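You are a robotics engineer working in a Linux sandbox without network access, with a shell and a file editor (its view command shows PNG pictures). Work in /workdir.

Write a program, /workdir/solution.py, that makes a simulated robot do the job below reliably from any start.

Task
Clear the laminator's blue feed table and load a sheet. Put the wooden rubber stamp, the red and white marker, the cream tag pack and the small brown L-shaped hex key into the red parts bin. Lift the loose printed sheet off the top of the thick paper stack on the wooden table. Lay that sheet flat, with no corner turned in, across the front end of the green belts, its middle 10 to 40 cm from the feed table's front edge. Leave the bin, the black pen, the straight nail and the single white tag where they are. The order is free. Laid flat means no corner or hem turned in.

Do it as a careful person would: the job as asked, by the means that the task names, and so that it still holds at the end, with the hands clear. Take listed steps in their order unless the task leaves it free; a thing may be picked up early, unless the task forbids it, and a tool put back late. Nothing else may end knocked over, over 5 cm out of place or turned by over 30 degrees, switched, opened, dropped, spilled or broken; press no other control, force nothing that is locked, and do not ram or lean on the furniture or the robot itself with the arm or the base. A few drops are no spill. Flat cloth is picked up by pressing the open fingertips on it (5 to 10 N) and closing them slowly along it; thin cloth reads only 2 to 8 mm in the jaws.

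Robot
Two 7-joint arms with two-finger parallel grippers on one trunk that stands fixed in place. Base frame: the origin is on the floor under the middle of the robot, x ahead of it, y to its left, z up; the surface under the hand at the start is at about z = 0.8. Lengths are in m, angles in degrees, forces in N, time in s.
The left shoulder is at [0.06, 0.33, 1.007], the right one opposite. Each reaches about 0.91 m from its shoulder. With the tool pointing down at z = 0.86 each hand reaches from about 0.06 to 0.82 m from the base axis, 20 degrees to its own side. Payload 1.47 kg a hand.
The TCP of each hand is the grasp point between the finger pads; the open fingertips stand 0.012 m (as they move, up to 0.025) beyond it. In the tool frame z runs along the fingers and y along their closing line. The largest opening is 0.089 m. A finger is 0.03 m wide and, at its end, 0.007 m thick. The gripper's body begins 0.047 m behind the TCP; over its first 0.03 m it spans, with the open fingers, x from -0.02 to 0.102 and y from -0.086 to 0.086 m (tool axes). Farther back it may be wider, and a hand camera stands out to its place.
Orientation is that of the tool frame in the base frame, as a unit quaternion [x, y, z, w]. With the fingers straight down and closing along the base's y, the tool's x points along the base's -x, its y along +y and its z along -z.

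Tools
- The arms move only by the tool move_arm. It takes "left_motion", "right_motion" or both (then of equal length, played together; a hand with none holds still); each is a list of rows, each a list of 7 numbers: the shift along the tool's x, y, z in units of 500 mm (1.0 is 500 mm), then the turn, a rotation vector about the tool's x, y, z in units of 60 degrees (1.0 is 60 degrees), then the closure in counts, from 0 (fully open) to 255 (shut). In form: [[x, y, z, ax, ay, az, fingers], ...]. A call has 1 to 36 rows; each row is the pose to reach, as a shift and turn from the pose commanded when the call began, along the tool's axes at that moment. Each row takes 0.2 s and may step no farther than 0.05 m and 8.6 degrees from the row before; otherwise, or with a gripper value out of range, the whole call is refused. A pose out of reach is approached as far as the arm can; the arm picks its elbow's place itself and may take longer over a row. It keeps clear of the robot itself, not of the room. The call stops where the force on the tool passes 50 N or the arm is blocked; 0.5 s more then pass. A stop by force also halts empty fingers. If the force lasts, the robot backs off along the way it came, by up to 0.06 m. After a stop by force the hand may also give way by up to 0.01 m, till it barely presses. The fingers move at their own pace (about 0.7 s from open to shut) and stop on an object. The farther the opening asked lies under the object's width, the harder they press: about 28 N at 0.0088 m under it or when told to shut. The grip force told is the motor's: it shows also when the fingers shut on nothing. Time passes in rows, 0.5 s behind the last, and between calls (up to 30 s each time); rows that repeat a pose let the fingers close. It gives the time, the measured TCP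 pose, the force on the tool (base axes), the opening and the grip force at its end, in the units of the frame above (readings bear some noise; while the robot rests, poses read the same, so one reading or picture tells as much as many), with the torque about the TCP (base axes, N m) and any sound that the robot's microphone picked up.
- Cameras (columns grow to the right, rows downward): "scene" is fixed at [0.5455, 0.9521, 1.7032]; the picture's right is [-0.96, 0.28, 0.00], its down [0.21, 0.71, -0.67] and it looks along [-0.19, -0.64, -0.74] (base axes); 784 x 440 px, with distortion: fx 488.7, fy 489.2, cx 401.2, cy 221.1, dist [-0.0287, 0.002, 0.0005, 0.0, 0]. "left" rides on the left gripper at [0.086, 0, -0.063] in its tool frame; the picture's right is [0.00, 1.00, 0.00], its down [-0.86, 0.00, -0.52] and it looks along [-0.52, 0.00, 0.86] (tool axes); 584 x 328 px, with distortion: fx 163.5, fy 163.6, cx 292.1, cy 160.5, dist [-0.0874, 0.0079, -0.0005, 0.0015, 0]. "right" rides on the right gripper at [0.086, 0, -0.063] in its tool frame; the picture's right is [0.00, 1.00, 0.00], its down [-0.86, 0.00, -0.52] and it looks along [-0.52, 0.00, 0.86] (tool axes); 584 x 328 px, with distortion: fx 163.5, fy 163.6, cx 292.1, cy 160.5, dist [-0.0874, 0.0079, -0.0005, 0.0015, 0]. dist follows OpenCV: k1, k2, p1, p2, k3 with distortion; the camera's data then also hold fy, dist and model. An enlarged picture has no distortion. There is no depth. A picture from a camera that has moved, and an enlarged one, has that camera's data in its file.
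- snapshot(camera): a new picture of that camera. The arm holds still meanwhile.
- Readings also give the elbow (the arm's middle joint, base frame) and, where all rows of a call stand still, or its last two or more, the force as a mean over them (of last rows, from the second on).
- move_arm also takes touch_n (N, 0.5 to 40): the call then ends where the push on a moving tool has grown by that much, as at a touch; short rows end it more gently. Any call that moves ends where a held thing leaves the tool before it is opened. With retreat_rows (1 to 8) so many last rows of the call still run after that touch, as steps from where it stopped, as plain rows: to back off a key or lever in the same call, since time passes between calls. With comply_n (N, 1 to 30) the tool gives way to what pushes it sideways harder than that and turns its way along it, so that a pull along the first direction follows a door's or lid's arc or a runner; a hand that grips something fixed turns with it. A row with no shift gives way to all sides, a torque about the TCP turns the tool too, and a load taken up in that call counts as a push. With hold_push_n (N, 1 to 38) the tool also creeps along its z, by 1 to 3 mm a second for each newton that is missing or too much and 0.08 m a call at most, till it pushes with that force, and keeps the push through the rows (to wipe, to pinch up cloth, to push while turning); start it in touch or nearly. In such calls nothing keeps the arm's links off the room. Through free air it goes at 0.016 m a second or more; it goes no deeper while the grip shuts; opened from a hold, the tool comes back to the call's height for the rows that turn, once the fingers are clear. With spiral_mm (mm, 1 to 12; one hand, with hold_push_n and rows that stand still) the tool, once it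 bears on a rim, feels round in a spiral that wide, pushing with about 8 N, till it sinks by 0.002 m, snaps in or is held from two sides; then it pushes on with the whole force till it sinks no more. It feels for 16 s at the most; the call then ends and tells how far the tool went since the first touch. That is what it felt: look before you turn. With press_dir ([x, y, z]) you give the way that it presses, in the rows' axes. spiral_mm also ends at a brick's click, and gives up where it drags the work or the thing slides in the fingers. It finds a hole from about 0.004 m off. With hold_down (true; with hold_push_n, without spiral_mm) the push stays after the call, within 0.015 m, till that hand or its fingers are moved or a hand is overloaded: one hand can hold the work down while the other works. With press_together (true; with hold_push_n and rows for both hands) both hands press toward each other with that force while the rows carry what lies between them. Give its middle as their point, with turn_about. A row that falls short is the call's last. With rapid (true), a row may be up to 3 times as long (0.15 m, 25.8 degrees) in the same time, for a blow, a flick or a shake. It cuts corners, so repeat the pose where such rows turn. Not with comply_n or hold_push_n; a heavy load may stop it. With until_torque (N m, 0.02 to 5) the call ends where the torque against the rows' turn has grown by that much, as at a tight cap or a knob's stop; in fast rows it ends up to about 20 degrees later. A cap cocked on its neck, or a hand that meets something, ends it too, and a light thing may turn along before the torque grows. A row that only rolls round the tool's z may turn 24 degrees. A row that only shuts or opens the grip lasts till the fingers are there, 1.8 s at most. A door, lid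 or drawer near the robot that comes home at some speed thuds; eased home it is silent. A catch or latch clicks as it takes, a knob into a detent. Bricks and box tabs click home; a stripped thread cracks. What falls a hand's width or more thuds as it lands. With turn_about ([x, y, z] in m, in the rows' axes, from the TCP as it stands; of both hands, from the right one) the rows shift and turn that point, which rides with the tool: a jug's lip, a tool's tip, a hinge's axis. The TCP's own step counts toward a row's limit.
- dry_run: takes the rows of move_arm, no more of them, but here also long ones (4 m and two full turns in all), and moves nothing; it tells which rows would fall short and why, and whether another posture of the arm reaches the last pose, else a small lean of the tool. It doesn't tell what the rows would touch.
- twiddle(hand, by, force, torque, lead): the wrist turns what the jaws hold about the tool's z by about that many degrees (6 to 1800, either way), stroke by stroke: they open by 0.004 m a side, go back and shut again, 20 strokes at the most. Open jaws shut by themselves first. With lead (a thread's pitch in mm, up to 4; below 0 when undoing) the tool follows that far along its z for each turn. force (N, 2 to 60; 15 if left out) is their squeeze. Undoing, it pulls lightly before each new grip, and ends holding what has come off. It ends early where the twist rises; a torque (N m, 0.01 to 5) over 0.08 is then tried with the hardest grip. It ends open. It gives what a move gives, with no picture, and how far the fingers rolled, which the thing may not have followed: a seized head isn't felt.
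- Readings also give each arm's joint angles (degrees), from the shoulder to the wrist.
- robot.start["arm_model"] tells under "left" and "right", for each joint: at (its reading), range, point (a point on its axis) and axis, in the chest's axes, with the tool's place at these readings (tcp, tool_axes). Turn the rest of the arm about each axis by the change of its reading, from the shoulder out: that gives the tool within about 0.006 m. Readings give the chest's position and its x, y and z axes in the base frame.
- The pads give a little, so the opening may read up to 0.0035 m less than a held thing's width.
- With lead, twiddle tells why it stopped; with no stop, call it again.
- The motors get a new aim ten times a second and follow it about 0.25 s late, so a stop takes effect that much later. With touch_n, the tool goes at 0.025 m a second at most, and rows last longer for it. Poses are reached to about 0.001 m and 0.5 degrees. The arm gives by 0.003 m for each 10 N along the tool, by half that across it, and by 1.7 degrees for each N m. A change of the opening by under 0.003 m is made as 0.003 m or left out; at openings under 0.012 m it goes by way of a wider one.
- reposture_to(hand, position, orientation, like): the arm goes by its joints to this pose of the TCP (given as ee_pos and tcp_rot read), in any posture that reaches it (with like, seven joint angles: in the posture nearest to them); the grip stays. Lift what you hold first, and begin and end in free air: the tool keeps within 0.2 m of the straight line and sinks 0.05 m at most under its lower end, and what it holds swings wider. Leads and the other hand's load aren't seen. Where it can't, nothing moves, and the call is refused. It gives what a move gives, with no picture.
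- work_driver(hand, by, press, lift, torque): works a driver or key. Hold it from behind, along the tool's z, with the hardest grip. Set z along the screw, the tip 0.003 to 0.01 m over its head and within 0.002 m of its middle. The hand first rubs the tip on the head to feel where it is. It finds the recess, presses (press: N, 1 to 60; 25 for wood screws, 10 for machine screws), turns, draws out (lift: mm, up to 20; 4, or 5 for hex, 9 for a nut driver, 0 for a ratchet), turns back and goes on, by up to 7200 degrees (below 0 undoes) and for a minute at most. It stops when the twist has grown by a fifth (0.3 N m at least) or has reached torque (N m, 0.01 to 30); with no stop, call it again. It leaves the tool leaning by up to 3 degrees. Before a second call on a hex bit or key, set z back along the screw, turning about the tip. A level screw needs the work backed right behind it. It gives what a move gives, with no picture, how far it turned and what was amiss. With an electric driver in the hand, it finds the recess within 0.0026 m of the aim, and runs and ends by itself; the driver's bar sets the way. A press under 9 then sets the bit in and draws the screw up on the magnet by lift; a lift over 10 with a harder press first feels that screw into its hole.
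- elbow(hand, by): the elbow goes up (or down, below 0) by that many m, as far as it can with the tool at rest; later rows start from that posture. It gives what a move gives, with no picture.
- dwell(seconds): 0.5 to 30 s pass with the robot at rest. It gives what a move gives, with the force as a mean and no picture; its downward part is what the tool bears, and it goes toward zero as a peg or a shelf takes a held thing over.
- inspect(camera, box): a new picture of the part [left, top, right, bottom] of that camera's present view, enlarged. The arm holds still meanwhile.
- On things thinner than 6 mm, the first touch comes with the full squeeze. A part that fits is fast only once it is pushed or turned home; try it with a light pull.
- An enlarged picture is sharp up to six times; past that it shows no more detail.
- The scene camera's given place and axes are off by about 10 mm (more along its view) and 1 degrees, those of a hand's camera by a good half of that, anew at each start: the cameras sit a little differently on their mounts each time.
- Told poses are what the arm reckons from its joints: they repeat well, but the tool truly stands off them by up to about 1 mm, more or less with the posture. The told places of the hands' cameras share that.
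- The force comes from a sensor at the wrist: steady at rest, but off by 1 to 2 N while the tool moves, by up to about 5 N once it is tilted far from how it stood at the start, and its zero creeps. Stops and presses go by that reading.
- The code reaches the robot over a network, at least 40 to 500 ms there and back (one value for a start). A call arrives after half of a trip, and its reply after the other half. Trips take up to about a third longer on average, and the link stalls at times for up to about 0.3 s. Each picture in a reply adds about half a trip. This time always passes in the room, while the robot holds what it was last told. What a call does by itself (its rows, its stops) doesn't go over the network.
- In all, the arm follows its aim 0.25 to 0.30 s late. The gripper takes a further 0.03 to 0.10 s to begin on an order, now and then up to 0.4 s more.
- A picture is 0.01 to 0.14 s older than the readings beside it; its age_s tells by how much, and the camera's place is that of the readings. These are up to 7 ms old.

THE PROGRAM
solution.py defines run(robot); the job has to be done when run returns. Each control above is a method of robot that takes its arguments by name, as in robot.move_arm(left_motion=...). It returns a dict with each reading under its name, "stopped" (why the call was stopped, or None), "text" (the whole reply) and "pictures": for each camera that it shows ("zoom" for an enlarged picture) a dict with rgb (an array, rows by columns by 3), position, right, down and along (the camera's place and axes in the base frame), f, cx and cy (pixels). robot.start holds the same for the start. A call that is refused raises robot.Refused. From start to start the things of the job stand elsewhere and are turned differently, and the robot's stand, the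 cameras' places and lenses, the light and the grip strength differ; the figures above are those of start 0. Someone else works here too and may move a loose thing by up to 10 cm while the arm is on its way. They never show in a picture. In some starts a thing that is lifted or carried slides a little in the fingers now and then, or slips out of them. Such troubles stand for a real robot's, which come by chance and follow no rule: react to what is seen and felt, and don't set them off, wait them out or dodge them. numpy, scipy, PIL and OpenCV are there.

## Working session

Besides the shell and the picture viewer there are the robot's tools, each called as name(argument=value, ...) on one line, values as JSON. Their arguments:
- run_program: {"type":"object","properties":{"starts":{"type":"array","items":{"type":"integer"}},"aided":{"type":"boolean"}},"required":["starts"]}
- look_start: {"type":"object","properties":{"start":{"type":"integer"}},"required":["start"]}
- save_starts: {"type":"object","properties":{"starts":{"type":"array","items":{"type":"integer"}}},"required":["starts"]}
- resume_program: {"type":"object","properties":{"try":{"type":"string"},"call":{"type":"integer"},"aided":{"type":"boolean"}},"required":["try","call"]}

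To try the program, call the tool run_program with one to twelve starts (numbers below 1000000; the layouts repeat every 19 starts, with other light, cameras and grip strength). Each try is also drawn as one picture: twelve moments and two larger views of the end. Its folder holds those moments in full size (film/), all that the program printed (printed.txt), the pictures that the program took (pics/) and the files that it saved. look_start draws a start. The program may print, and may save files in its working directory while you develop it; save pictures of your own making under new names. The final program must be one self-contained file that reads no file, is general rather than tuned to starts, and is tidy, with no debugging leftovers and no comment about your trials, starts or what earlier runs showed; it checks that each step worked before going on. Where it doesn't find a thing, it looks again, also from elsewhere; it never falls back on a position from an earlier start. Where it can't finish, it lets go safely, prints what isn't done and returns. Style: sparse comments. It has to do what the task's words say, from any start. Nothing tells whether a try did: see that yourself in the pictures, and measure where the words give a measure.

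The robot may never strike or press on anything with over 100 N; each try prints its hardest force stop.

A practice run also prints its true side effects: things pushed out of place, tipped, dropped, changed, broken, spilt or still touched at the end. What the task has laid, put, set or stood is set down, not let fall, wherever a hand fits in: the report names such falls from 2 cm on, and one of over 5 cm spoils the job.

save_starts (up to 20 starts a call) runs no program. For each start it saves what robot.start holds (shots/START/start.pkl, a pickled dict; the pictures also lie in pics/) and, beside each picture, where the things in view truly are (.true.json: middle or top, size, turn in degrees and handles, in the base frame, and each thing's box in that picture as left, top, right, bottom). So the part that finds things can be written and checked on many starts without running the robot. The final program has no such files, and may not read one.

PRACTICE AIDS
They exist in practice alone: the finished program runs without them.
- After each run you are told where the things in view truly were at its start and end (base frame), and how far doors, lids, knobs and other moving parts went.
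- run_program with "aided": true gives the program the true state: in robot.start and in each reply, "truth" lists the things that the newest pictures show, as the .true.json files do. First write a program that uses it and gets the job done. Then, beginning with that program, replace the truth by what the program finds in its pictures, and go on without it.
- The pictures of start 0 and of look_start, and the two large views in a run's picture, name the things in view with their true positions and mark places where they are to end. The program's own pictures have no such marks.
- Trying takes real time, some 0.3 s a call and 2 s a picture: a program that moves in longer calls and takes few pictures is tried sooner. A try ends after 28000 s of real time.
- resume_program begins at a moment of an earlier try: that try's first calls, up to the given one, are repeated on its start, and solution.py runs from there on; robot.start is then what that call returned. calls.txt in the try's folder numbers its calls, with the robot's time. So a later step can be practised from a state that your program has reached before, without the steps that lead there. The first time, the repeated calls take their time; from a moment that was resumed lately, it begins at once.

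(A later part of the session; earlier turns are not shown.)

run_program(starts=[97,98,99,100,103,104,106,107,109,110,111,112])

```text
start 97: the program ran to its end; ended at 327 s after 145 calls; force stops 0; side effects: none; picture: runs/017_start97/film.png
truly, at the start (base frame, m): rubber stamp middle [0.509, 0.171, 0.84], turned -124.0 degrees; parts bin middle [0.73, 0.11, 0.864], turned 0.0 degrees; hex key middle [0.501, 0.02, 0.803], turned 103.0 degrees; outsize tag pack middle [0.326, 0.111, 0.819], turned 101.0 degrees; marker pen middle [0.403, -0.043, 0.809], turned -14.0 degrees; printed sheet middle [0.395, 0.711, 1.048], its own corners [[0.2, 0.905, 1.048], [0.291, 0.457, 1.048], [0.59, 0.518, 1.048], [0.499, 0.966, 1.048]], 100% lying open; feed belts top [0.44, 0.115, 0.802], turned -90.0 degrees; front belt roller middle [0.254, 0.116, 0.774], turned to 0.0 degrees (shut 0.0, open 360.0); guide clamp screw middle [0.5, 0.488, 0.859], turned to 0.0 degrees (shut 0.0, open 180.0)
truly, at the end (base frame, m): rubber stamp middle [0.768, 0.082, 0.831], turned -49.0 degrees; parts bin middle [0.73, 0.11, 0.864], turned 0.0 degrees; hex key middle [0.755, 0.133, 0.807], turned 4.0 degrees; outsize tag pack middle [0.701, 0.068, 0.825], turned 123.0 degrees; marker pen middle [0.74, 0.118, 0.814], turned -38.0 degrees; printed sheet middle [0.435, 0.114, 0.802], its own corners [[0.284, 0.343, 0.802], [0.282, -0.114, 0.802], [0.587, -0.115, 0.802], [0.589, 0.342, 0.802]], 100% lying open; feed belts top [0.44, 0.115, 0.802], turned -90.0 degrees; front belt roller middle [0.254, 0.116, 0.774], turned to 0.0 degrees (shut 0.0, open 360.0)
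truly, parts that move: front belt roller turns from 0 (shut) to 360 (open) degrees: 0 at the start, 0 to 0 on the way, 0 at the end; guide clamp screw turns from 0 (shut) to 180 (open) degrees: 0 at the start, 0 to 0 on the way, 0 at the end; side guide slides from 0 (shut) to 30 (open) mm: 0 at the start, 0 to 0 on the way, 0 at the end; conveyor belts slides from 0 (shut) to 500000 (open) mm: 0 at the start, 0 to 0 on the way, 0 at the end

start 98: the program ran to its end; ended at 285 s after 132 calls; force stops 0; side effects: none; picture: runs/017_start98/film.png
truly, at the start (base frame, m): rubber stamp middle [0.53, 0.07, 0.84], turned -90.0 degrees; parts bin middle [0.73, 0.11, 0.864], turned 0.0 degrees; hex key middle [0.432, 0.107, 0.803], turned -90.0 degrees; outsize tag pack middle [0.32, 0.17, 0.819], turned -90.0 degrees; marker pen middle [0.44, -0.02, 0.809], turned 0.0 degrees; printed sheet middle [0.395, 0.711, 1.048], its own corners [[0.2, 0.905, 1.048], [0.291, 0.457, 1.048], [0.59, 0.518, 1.048], [0.499, 0.966, 1.048]], 100% lying open; feed belts top [0.44, 0.115, 0.802], turned -90.0 degrees; front belt roller middle [0.254, 0.116, 0.774], turned to 0.0 degrees (shut 0.0, open 360.0); guide clamp screw middle [0.5, 0.488, 0.859], turned to 0.0 degrees (shut 0.0, open 180.0)
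truly, at the end (base frame, m): rubber stamp middle [0.715, 0.045, 0.844], turned 173.0 degrees; parts bin middle [0.73, 0.11, 0.864], turned 0.0 degrees; outsize tag pack middle [0.722, 0.104, 0.837], turned -177.0 degrees; marker pen middle [0.741, 0.122, 0.818], turned 119.0 degrees; printed sheet middle [0.435, 0.114, 0.802], its own corners [[0.282, 0.342, 0.802], [0.284, -0.115, 0.802], [0.589, -0.113, 0.802], [0.587, 0.344, 0.802]], 100% lying open; feed belts top [0.44, 0.115, 0.802], turned -90.0 degrees; front belt roller middle [0.254, 0.116, 0.774], turned to 0.0 degrees (shut 0.0, open 360.0)
truly, parts that move: front belt roller turns from 0 (shut) to 360 (open) degrees: 0 at the start, 0 to 0 on the way, 0 at the end; guide clamp screw turns from 0 (shut) to 180 (open) degrees: 0 at the start, 0 to 0 on the way, 0 at the end; side guide slides from 0 (shut) to 30 (open) mm: 0 at the start, 0 to 0 on the way, 0 at the end; knee stop slides from 0 (shut) to 8 (open) mm: 0 at the start, 0 to 0 on the way, 0 at the end; conveyor belts slides from 0 (shut) to 500000 (open) mm: 0 at the start, 0 to 0 on the way, 0 at the end

start 99: the program ran to its end; ended at 292 s after 129 calls; force stops 0; side effects: none; picture: runs/017_start99/film.png
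truly, at the start (base frame, m): rubber stamp middle [0.563, 0.269, 0.84], turned -76.0 degrees; parts bin middle [0.73, 0.16, 0.864], turned 0.0 degrees; hex key middle [0.417, 0.071, 0.803], turned -66.0 degrees; outsize tag pack middle [0.524, 0.213, 0.819], turned -26.0 degrees; marker pen middle [0.396, -0.002, 0.809], turned -171.0 degrees; printed sheet middle [0.395, 0.761, 1.048], its own corners [[0.2, 0.955, 1.048], [0.291, 0.507, 1.048], [0.59, 0.568, 1.048], [0.499, 1.016, 1.048]], 100% lying open; feed belts top [0.44, 0.165, 0.802], turned -90.0 degrees; front belt roller middle [0.254, 0.166, 0.774], turned to 0.0 degrees (shut 0.0, open 360.0)
truly, at the end (base frame, m): rubber stamp middle [0.72, 0.109, 0.844], turned -69.0 degrees; parts bin middle [0.73, 0.16, 0.864], turned 0.0 degrees; hex key middle [0.746, 0.181, 0.807], turned -28.0 degrees; outsize tag pack middle [0.749, 0.183, 0.835], turned 7.0 degrees; marker pen middle [0.731, 0.169, 0.815], turned 119.0 degrees; printed sheet middle [0.439, 0.164, 0.802], its own corners [[0.29, 0.395, 0.802], [0.282, -0.061, 0.802], [0.587, -0.067, 0.802], [0.595, 0.39, 0.802]], 100% lying open; feed belts top [0.44, 0.165, 0.802], turned -90.0 degrees; front belt roller middle [0.254, 0.166, 0.774], turned to 0.0 degrees (shut 0.0, open 360.0)
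truly, parts that move: front belt roller turns from 0 (shut) to 360 (open) degrees: 0 at the start, 0 to 0 on the way, 0 at the end; side guide slides from 0 (shut) to 30 (open) mm: 0 at the start, 0 to 0 on the way, 0 at the end; guide clamp screw turns from 0 (shut) to 180 (open) degrees: 0 at the start, 0 to 0 on the way, 0 at the end; knee stop slides from 0 (shut) to 8 (open) mm: 0 at the start, 0 to 0 on the way, 0 at the end; conveyor belts slides from 0 (shut) to 500000 (open) mm: 0 at the start, 0 to 0 on the way, 0 at the end

start 100: the program ran to its end; ended at 277 s after 129 calls; force stops 0; side effects: none; picture: runs/017_start100/film.png
truly, at the start (base frame, m): rubber stamp middle [0.502, 0.271, 0.84], turned -150.0 degrees; parts bin middle [0.73, 0.16, 0.864], turned 0.0 degrees; hex key middle [0.423, 0.274, 0.803], turned -165.0 degrees; outsize tag pack middle [0.367, 0.372, 0.819], turned 165.0 degrees; marker pen middle [0.381, 0.019, 0.809], turned -6.0 degrees; printed sheet middle [0.395, 0.761, 1.048], its own corners [[0.2, 0.955, 1.048], [0.291, 0.507, 1.048], [0.59, 0.568, 1.048], [0.499, 1.016, 1.048]], 100% lying open; feed belts top [0.44, 0.165, 0.802], turned -90.0 degrees; guide clamp screw middle [0.5, 0.538, 0.859], turned to 0.0 degrees (shut 0.0, open 180.0); printed sheet bundle middle [0.394, 0.791, 1.032], turned -79.0 degrees; printed sheet bundle middle [0.395, 0.791, 1.009], turned -78.0 degrees; printed sheet bundle middle [0.396, 0.791, 0.987], turned -79.0 degrees; printed sheet bundle middle [0.395, 0.791, 0.964], turned -79.0 degrees; blank tag middle [0.487, 0.461, 0.8], its own corners [[0.434, 0.471, 0.8], [0.443, 0.43, 0.8], [0.539, 0.451, 0.8], [0.53, 0.492, 0.8]], 100% lying open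; side guide middle [0.576, 0.447, 0.823], slid to 0.0 (shut 0.0, open 0.03); pen cap middle [0.551, 0.443, 0.805], turned -89.0 degrees; printed sheet bundle middle [0.395, 0.791, 0.941], turned -79.0 degrees
truly, at the end (base frame, m): rubber stamp middle [0.702, 0.17, 0.844], turned -60.0 degrees; parts bin middle [0.73, 0.16, 0.864], turned 0.0 degrees; hex key middle [0.728, 0.203, 0.807], turned 153.0 degrees; outsize tag pack middle [0.721, 0.109, 0.833], turned 179.0 degrees; marker pen middle [0.734, 0.17, 0.817], turned -61.0 degrees; printed sheet middle [0.431, 0.165, 0.802], its own corners [[0.273, 0.39, 0.802], [0.283, -0.067, 0.802], [0.588, -0.061, 0.802], [0.578, 0.396, 0.802]], 100% lying open; feed belts top [0.44, 0.165, 0.802], turned -90.0 degrees; front belt roller middle [0.254, 0.166, 0.774], turned to 0.0 degrees (shut 0.0, open 360.0)
truly, parts that move: guide clamp screw turns from 0 (shut) to 180 (open) degrees: 0 at the start, 0 to 0 on the way, 0 at the end; side guide slides from 0 (shut) to 30 (open) mm: 0 at the start, 0 to 0 on the way, 0 at the end; front belt roller turns from 0 (shut) to 360 (open) degrees: 0 at the start, 0 to 0 on the way, 0 at the end; knee stop slides from 0 (shut) to 8 (open) mm: 0 at the start, 0 to 0 on the way, 0 at the end; conveyor belts slides from 0 (shut) to 500000 (open) mm: 0 at the start, 0 to 0 on the way, 0 at the end

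start 103: the program ran to its end; ended at 276 s after 131 calls; force stops 0; side effects: none; picture: runs/017_start103/film.png
truly, at the start (base frame, m): rubber stamp middle [0.53, 0.07, 0.84], turned -90.0 degrees; parts bin middle [0.73, 0.11, 0.864], turned 0.0 degrees; hex key middle [0.432, 0.108, 0.803], turned -90.0 degrees; outsize tag pack middle [0.32, 0.17, 0.819], turned -90.0 degrees; marker pen middle [0.44, -0.02, 0.809], turned 0.0 degrees; printed sheet middle [0.395, 0.711, 1.048], its own corners [[0.2, 0.905, 1.048], [0.291, 0.457, 1.048], [0.59, 0.518, 1.048], [0.499, 0.966, 1.048]], 100% lying open; feed belts top [0.44, 0.115, 0.802], turned -90.0 degrees
truly, at the end (base frame, m): rubber stamp middle [0.716, 0.052, 0.844], turned -27.0 degrees; parts bin middle [0.73, 0.11, 0.864], turned 0.0 degrees; hex key middle [0.763, 0.123, 0.807], turned -45.0 degrees; outsize tag pack middle [0.731, 0.102, 0.833], turned -38.0 degrees; marker pen middle [0.768, 0.132, 0.816], turned 100.0 degrees; printed sheet middle [0.437, 0.114, 0.802], its own corners [[0.288, 0.345, 0.802], [0.281, -0.112, 0.802], [0.586, -0.117, 0.802], [0.593, 0.34, 0.802]], 100% lying open; feed belts top [0.44, 0.115, 0.802], turned -90.0 degrees; front belt roller middle [0.254, 0.116, 0.774], turned to 0.0 degrees (shut 0.0, open 360.0)
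truly, parts that move: front belt roller turns from 0 (shut) to 360 (open) degrees: 0 at the start, 0 to 0 on the way, 0 at the end; side guide slides from 0 (shut) to 30 (open) mm: 0 at the start, 0 to 0 on the way, 0 at the end; guide clamp screw turns from 0 (shut) to 180 (open) degrees: 0 at the start, 0 to 0 on the way, 0 at the end; conveyor belts slides from 0 (shut) to 500000 (open) mm: 0 at the start, 0 to 0 on the way, 0 at the end

start 104: the program ran to its end; ended at 584 s after 287 calls; force stops 0; side effects: none; picture: runs/017_start104/film.png
truly, at the start (base frame, m): rubber stamp middle [0.53, 0.12, 0.84], turned -90.0 degrees; parts bin middle [0.73, 0.16, 0.864], turned 0.0 degrees; hex key middle [0.432, 0.157, 0.803], turned -90.0 degrees; outsize tag pack middle [0.32, 0.22, 0.819], turned -90.0 degrees; marker pen middle [0.44, 0.03, 0.809], turned 0.0 degrees; printed sheet middle [0.395, 0.761, 1.048], its own corners [[0.2, 0.955, 1.048], [0.291, 0.507, 1.048], [0.59, 0.568, 1.048], [0.499, 1.016, 1.048]], 100% lying open; feed belts top [0.44, 0.165, 0.802], turned -90.0 degrees; front belt roller middle [0.254, 0.166, 0.774], turned to 0.0 degrees (shut 0.0, open 360.0)
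truly, at the end (base frame, m): rubber stamp middle [0.743, 0.162, 0.842], turned 144.0 degrees; parts bin middle [0.73, 0.16, 0.864], turned 0.0 degrees; outsize tag pack middle [0.722, 0.119, 0.823], turned 128.0 degrees; marker pen middle [0.727, 0.164, 0.813], turned -48.0 degrees; printed sheet middle [0.431, 0.164, 0.802], its own corners [[0.273, 0.39, 0.802], [0.283, -0.067, 0.802], [0.588, -0.061, 0.802], [0.578, 0.396, 0.802]], 100% lying open; feed belts top [0.44, 0.165, 0.802], turned -90.0 degrees; front belt roller middle [0.254, 0.166, 0.774], turned to 0.0 degrees (shut 0.0, open 360.0)
truly, parts that move: front belt roller turns from 0 (shut) to 360 (open) degrees: 0 at the start, 0 to 0 on the way, 0 at the end; side guide slides from 0 (shut) to 30 (open) mm: 0 at the start, 0 to 0 on the way, 0 at the end; guide clamp screw turns from 0 (shut) to 180 (open) degrees: 0 at the start, 0 to 0 on the way, 0 at the end; knee stop slides from 0 (shut) to 8 (open) mm: 0 at the start, 0 to 0 on the way, 0 at the end; conveyor belts slides from 0 (shut) to 500000 (open) mm: 0 at the start, 0 to 0 on the way, 0 at the end

start 106: the program ran to its end; ended at 317 s after 148 calls; force stops 0; side effects: none; picture: runs/017_start106/film.png
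truly, at the start (base frame, m): rubber stamp middle [0.53, 0.07, 0.84], turned -90.0 degrees; parts bin middle [0.73, 0.11, 0.864], turned 0.0 degrees; hex key middle [0.432, 0.107, 0.803], turned -90.0 degrees; outsize tag pack middle [0.32, 0.17, 0.819], turned -90.0 degrees; marker pen middle [0.44, -0.02, 0.809], turned 0.0 degrees; printed sheet middle [0.395, 0.711, 1.048], its own corners [[0.2, 0.905, 1.048], [0.291, 0.457, 1.048], [0.59, 0.518, 1.048], [0.499, 0.966, 1.048]], 100% lying open; feed belts top [0.44, 0.115, 0.802], turned -90.0 degrees; front belt roller middle [0.254, 0.116, 0.774], turned to 0.0 degrees (shut 0.0, open 360.0)
truly, at the end (base frame, m): rubber stamp middle [0.714, 0.045, 0.844], turned 176.0 degrees; parts bin middle [0.73, 0.11, 0.864], turned 0.0 degrees; hex key middle [0.752, 0.126, 0.807], turned -22.0 degrees; outsize tag pack middle [0.722, 0.096, 0.835], turned -177.0 degrees; marker pen middle [0.737, 0.119, 0.816], turned 119.0 degrees; printed sheet middle [0.439, 0.114, 0.802], its own corners [[0.291, 0.345, 0.802], [0.283, -0.112, 0.802], [0.587, -0.117, 0.802], [0.596, 0.34, 0.802]], 100% lying open; feed belts top [0.44, 0.115, 0.802], turned -90.0 degrees; front belt roller middle [0.254, 0.116, 0.774], turned to 0.0 degrees (shut 0.0, open 360.0)
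truly, parts that move: front belt roller turns from 0 (shut) to 360 (open) degrees: 0 at the start, 0 to 0 on the way, 0 at the end; side guide slides from 0 (shut) to 30 (open) mm: 0 at the start, 0 to 0 on the way, 0 at the end; guide clamp screw turns from 0 (shut) to 180 (open) degrees: 0 at the start, 0 to 0 on the way, 0 at the end; knee stop slides from 0 (shut) to 8 (open) mm: 0 at the start, 0 to 0 on the way, 0 at the end; conveyor belts slides from 0 (shut) to 500000 (open) mm: 0 at the start, 0 to 0 on the way, 0 at the end

start 107: the program ran to its end; ended at 308 s after 143 calls; force stops 0; side effects: none; picture: runs/017_start107/film.png
truly, at the start (base frame, m): rubber stamp middle [0.608, 0.113, 0.84], turned 77.0 degrees; parts bin middle [0.73, 0.11, 0.864], turned 0.0 degrees; hex key middle [0.385, -0.059, 0.803], turned -31.0 degrees; outsize tag pack middle [0.428, 0.187, 0.819], turned -124.0 degrees; marker pen middle [0.531, -0.029, 0.809], turned 7.0 degrees; printed sheet middle [0.395, 0.711, 1.048], its own corners [[0.2, 0.905, 1.048], [0.291, 0.457, 1.048], [0.59, 0.518, 1.048], [0.499, 0.966, 1.048]], 100% lying open; feed belts top [0.44, 0.115, 0.802], turned -90.0 degrees; front belt roller middle [0.254, 0.116, 0.774], turned to 0.0 degrees (shut 0.0, open 360.0)
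truly, at the end (base frame, m): rubber stamp middle [0.707, 0.057, 0.844], turned 97.0 degrees; parts bin middle [0.73, 0.11, 0.864], turned 0.0 degrees; hex key middle [0.743, 0.109, 0.807], turned -20.0 degrees; outsize tag pack middle [0.751, 0.135, 0.826], turned 124.0 degrees; marker pen middle [0.719, 0.099, 0.813], turned -43.0 degrees; printed sheet middle [0.436, 0.113, 0.802], its own corners [[0.283, 0.341, 0.802], [0.285, -0.116, 0.802], [0.59, -0.115, 0.802], [0.588, 0.342, 0.802]], 100% lying open; feed belts top [0.44, 0.115, 0.802], turned -90.0 degrees; front belt roller middle [0.254, 0.116, 0.774], turned to 0.0 degrees (shut 0.0, open 360.0)
truly, parts that move: front belt roller turns from 0 (shut) to 360 (open) degrees: 0 at the start, 0 to 0 on the way, 0 at the end; side guide slides from 0 (shut) to 30 (open) mm: 0 at the start, 0 to 0 on the way, 0 at the end; guide clamp screw turns from 0 (shut) to 180 (open) degrees: 0 at the start, 0 to 0 on the way, 0 at the end; knee stop slides from 0 (shut) to 8 (open) mm: 0 at the start, 0 to 0 on the way, 0 at the end; conveyor belts slides from 0 (shut) to 500000 (open) mm: -0 at the start, -0 to -0 on the way, -0 at the end

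start 109: the program ran to its end; ended at 556 s after 222 calls; force stops 0; side effects: none; picture: runs/017_start109/film.png
truly, at the start (base frame, m): rubber stamp middle [0.492, 0.156, 0.84], turned 6.0 degrees; parts bin middle [0.73, 0.16, 0.864], turned 0.0 degrees; hex key middle [0.444, 0.373, 0.803], turned -96.0 degrees; outsize tag pack middle [0.394, 0.22, 0.819], turned 22.0 degrees; marker pen middle [0.548, 0.03, 0.809], turned 1.0 degrees; printed sheet middle [0.395, 0.761, 1.048], its own corners [[0.2, 0.955, 1.048], [0.291, 0.507, 1.048], [0.59, 0.568, 1.048], [0.499, 1.016, 1.048]], 100% lying open; feed belts top [0.44, 0.165, 0.802], turned -90.0 degrees; printed sheet bundle middle [0.394, 0.791, 1.032], turned -79.0 degrees; printed sheet bundle middle [0.395, 0.791, 1.009], turned -78.0 degrees; printed sheet bundle middle [0.396, 0.791, 0.987], turned -79.0 degrees; printed sheet bundle middle [0.395, 0.791, 0.964], turned -79.0 degrees; guide clamp screw middle [0.5, 0.538, 0.859], turned to 0.0 degrees (shut 0.0, open 180.0); printed sheet bundle middle [0.395, 0.791, 0.941], turned -79.0 degrees; front belt roller middle [0.254, 0.166, 0.774], turned to 0.0 degrees (shut 0.0, open 360.0); blank tag middle [0.487, 0.461, 0.8], its own corners [[0.434, 0.471, 0.8], [0.443, 0.43, 0.8], [0.539, 0.451, 0.8], [0.53, 0.492, 0.8]], 100% lying open; side guide middle [0.576, 0.447, 0.823], slid to 0.0 (shut 0.0, open 0.03)
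truly, at the end (base frame, m): rubber stamp middle [0.75, 0.207, 0.844], turned 123.0 degrees; parts bin middle [0.73, 0.16, 0.864], turned 0.0 degrees; outsize tag pack middle [0.721, 0.115, 0.834], turned 0.0 degrees; marker pen middle [0.739, 0.163, 0.815], turned -64.0 degrees; printed sheet middle [0.437, 0.166, 0.802], its own corners [[0.286, 0.395, 0.802], [0.282, -0.062, 0.802], [0.587, -0.064, 0.802], [0.591, 0.393, 0.802]], 100% lying open; feed belts top [0.44, 0.165, 0.802], turned -90.0 degrees; front belt roller middle [0.254, 0.166, 0.774], turned to 0.0 degrees (shut 0.0, open 360.0)
truly, parts that move: guide clamp screw turns from 0 (shut) to 180 (open) degrees: 0 at the start, 0 to 0 on the way, 0 at the end; front belt roller turns from 0 (shut) to 360 (open) degrees: 0 at the start, 0 to 0 on the way, 0 at the end; side guide slides from 0 (shut) to 30 (open) mm: 0 at the start, 0 to 0 on the way, 0 at the end; knee stop slides from 0 (shut) to 8 (open) mm: 0 at the start, 0 to 0 on the way, 0 at the end; conveyor belts slides from 0 (shut) to 500000 (open) mm: 0 at the start, 0 to 0 on the way, 0 at the end

start 110: the program ran to its end; ended at 313 s after 148 calls; force stops 0; side effects: none; picture: runs/017_start110/film.png
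truly, at the start (base frame, m): rubber stamp middle [0.53, 0.07, 0.84], turned -90.0 degrees; parts bin middle [0.73, 0.11, 0.864], turned 0.0 degrees; hex key middle [0.432, 0.107, 0.803], turned -90.0 degrees; outsize tag pack middle [0.32, 0.17, 0.819], turned -90.0 degrees; marker pen middle [0.44, -0.02, 0.809], turned 0.0 degrees; printed sheet middle [0.395, 0.711, 1.048], its own corners [[0.2, 0.905, 1.048], [0.291, 0.457, 1.048], [0.59, 0.518, 1.048], [0.499, 0.966, 1.048]], 100% lying open; feed belts top [0.44, 0.115, 0.802], turned -90.0 degrees; front belt roller middle [0.254, 0.116, 0.774], turned to 0.0 degrees (shut 0.0, open 360.0)
truly, at the end (base frame, m): rubber stamp middle [0.71, 0.042, 0.844], turned 1.0 degrees; parts bin middle [0.73, 0.11, 0.864], turned 0.0 degrees; outsize tag pack middle [0.719, 0.094, 0.837], turned -179.0 degrees; marker pen middle [0.733, 0.116, 0.817], turned -59.0 degrees; printed sheet middle [0.445, 0.114, 0.802], its own corners [[0.304, 0.35, 0.802], [0.282, -0.107, 0.802], [0.587, -0.121, 0.802], [0.608, 0.335, 0.802]], 100% lying open; feed belts top [0.44, 0.115, 0.802], turned -90.0 degrees; front belt roller middle [0.254, 0.116, 0.774], turned to 0.0 degrees (shut 0.0, open 360.0)
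truly, parts that move: front belt roller turns from 0 (shut) to 360 (open) degrees: 0 at the start, 0 to 0 on the way, 0 at the end; side guide slides from 0 (shut) to 30 (open) mm: 0 at the start, 0 to 0 on the way, 0 at the end; guide clamp screw turns from 0 (shut) to 180 (open) degrees: 0 at the start, 0 to 0 on the way, 0 at the end; conveyor belts slides from 0 (shut) to 500000 (open) mm: 0 at the start, 0 to 0 on the way, 0 at the end

start 111: the program ran to its end; ended at 287 s after 129 calls; force stops 0; side effects: none; picture: runs/017_start111/film.png
truly, at the start (base frame, m): rubber stamp middle [0.53, 0.12, 0.84], turned -90.0 degrees; parts bin middle [0.73, 0.16, 0.864], turned 0.0 degrees; hex key middle [0.432, 0.157, 0.803], turned -90.0 degrees; outsize tag pack middle [0.32, 0.22, 0.819], turned -90.0 degrees; marker pen middle [0.44, 0.03, 0.809], turned 0.0 degrees; printed sheet middle [0.395, 0.761, 1.048], its own corners [[0.2, 0.955, 1.048], [0.291, 0.507, 1.048], [0.59, 0.568, 1.048], [0.499, 1.016, 1.048]], 100% lying open; feed belts top [0.44, 0.165, 0.802], turned -90.0 degrees; front belt roller middle [0.254, 0.166, 0.774], turned to 0.0 degrees (shut 0.0, open 360.0)
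truly, at the end (base frame, m): rubber stamp middle [0.704, 0.198, 0.846], turned 58.0 degrees; parts bin middle [0.73, 0.16, 0.864], turned 0.0 degrees; outsize tag pack middle [0.745, 0.126, 0.835], turned 138.0 degrees; marker pen middle [0.729, 0.169, 0.817], turned -117.0 degrees; printed sheet middle [0.439, 0.163, 0.802], its own corners [[0.291, 0.394, 0.802], [0.283, -0.063, 0.802], [0.588, -0.068, 0.802], [0.595, 0.389, 0.802]], 100% lying open; feed belts top [0.44, 0.165, 0.802], turned -90.0 degrees; front belt roller middle [0.254, 0.166, 0.774], turned to 0.0 degrees (shut 0.0, open 360.0)
truly, parts that move: front belt roller turns from 0 (shut) to 360 (open) degrees: 0 at the start, 0 to 0 on the way, 0 at the end; side guide slides from 0 (shut) to 30 (open) mm: 0 at the start, 0 to 0 on the way, 0 at the end; guide clamp screw turns from 0 (shut) to 180 (open) degrees: 0 at the start, 0 to 0 on the way, 0 at the end; knee stop slides from 0 (shut) to 8 (open) mm: 0 at the start, 0 to 0 on the way, 0 at the end; conveyor belts slides from 0 (shut) to 500000 (open) mm: 0.1 at the start, 0.1 to 0.1 on the way, 0.1 at the end

start 112: the program ran to its end; ended at 349 s after 152 calls; force stops 0; side effects: none; picture: runs/017_start112/film.png
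truly, at the start (base frame, m): rubber stamp middle [0.425, 0.182, 0.84], turned -6.0 degrees; parts bin middle [0.73, 0.11, 0.864], turned 0.0 degrees; hex key middle [0.432, 0.016, 0.803], turned 179.0 degrees; outsize tag pack middle [0.47, 0.276, 0.819], turned 170.0 degrees; marker pen middle [0.354, -0.059, 0.809], turned 4.0 degrees; printed sheet middle [0.395, 0.711, 1.048], its own corners [[0.2, 0.905, 1.048], [0.291, 0.457, 1.048], [0.59, 0.518, 1.048], [0.499, 0.966, 1.048]], 100% lying open; feed belts top [0.44, 0.115, 0.802], turned -90.0 degrees; front belt roller middle [0.254, 0.116, 0.774], turned to 0.0 degrees (shut 0.0, open 360.0); guide clamp screw middle [0.5, 0.488, 0.859], turned to 0.0 degrees (shut 0.0, open 180.0); blank tag middle [0.487, 0.411, 0.8], its own corners [[0.434, 0.421, 0.8], [0.443, 0.38, 0.8], [0.539, 0.401, 0.8], [0.53, 0.442, 0.8]], 100% lying open
truly, at the end (base frame, m): rubber stamp middle [0.761, 0.161, 0.846], turned 112.0 degrees; parts bin middle [0.73, 0.11, 0.864], turned 0.0 degrees; outsize tag pack middle [0.723, 0.096, 0.836], turned 178.0 degrees; marker pen middle [0.739, 0.114, 0.814], turned 116.0 degrees; printed sheet middle [0.433, 0.115, 0.802], its own corners [[0.279, 0.342, 0.802], [0.282, -0.115, 0.802], [0.587, -0.113, 0.802], [0.584, 0.344, 0.802]], 100% lying open; feed belts top [0.44, 0.115, 0.802], turned -90.0 degrees; front belt roller middle [0.254, 0.116, 0.774], turned to 0.0 degrees (shut 0.0, open 360.0)
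truly, parts that move: front belt roller turns from 0 (shut) to 360 (open) degrees: 0 at the start, 0 to 0 on the way, 0 at the end; guide clamp screw turns from 0 (shut) to 180 (open) degrees: 0 at the start, 0 to 0 on the way, 0 at the end; side guide slides from 0 (shut) to 30 (open) mm: 0 at the start, 0 to 0 on the way, 0 at the end; knee stop slides from 0 (shut) to 8 (open) mm: 0 at the start, 0 to 0 on the way, 0 at the end; conveyor belts slides from 0 (shut) to 500000 (open) mm: 0 at the start, 0 to 0 on the way, 0 at the end
```

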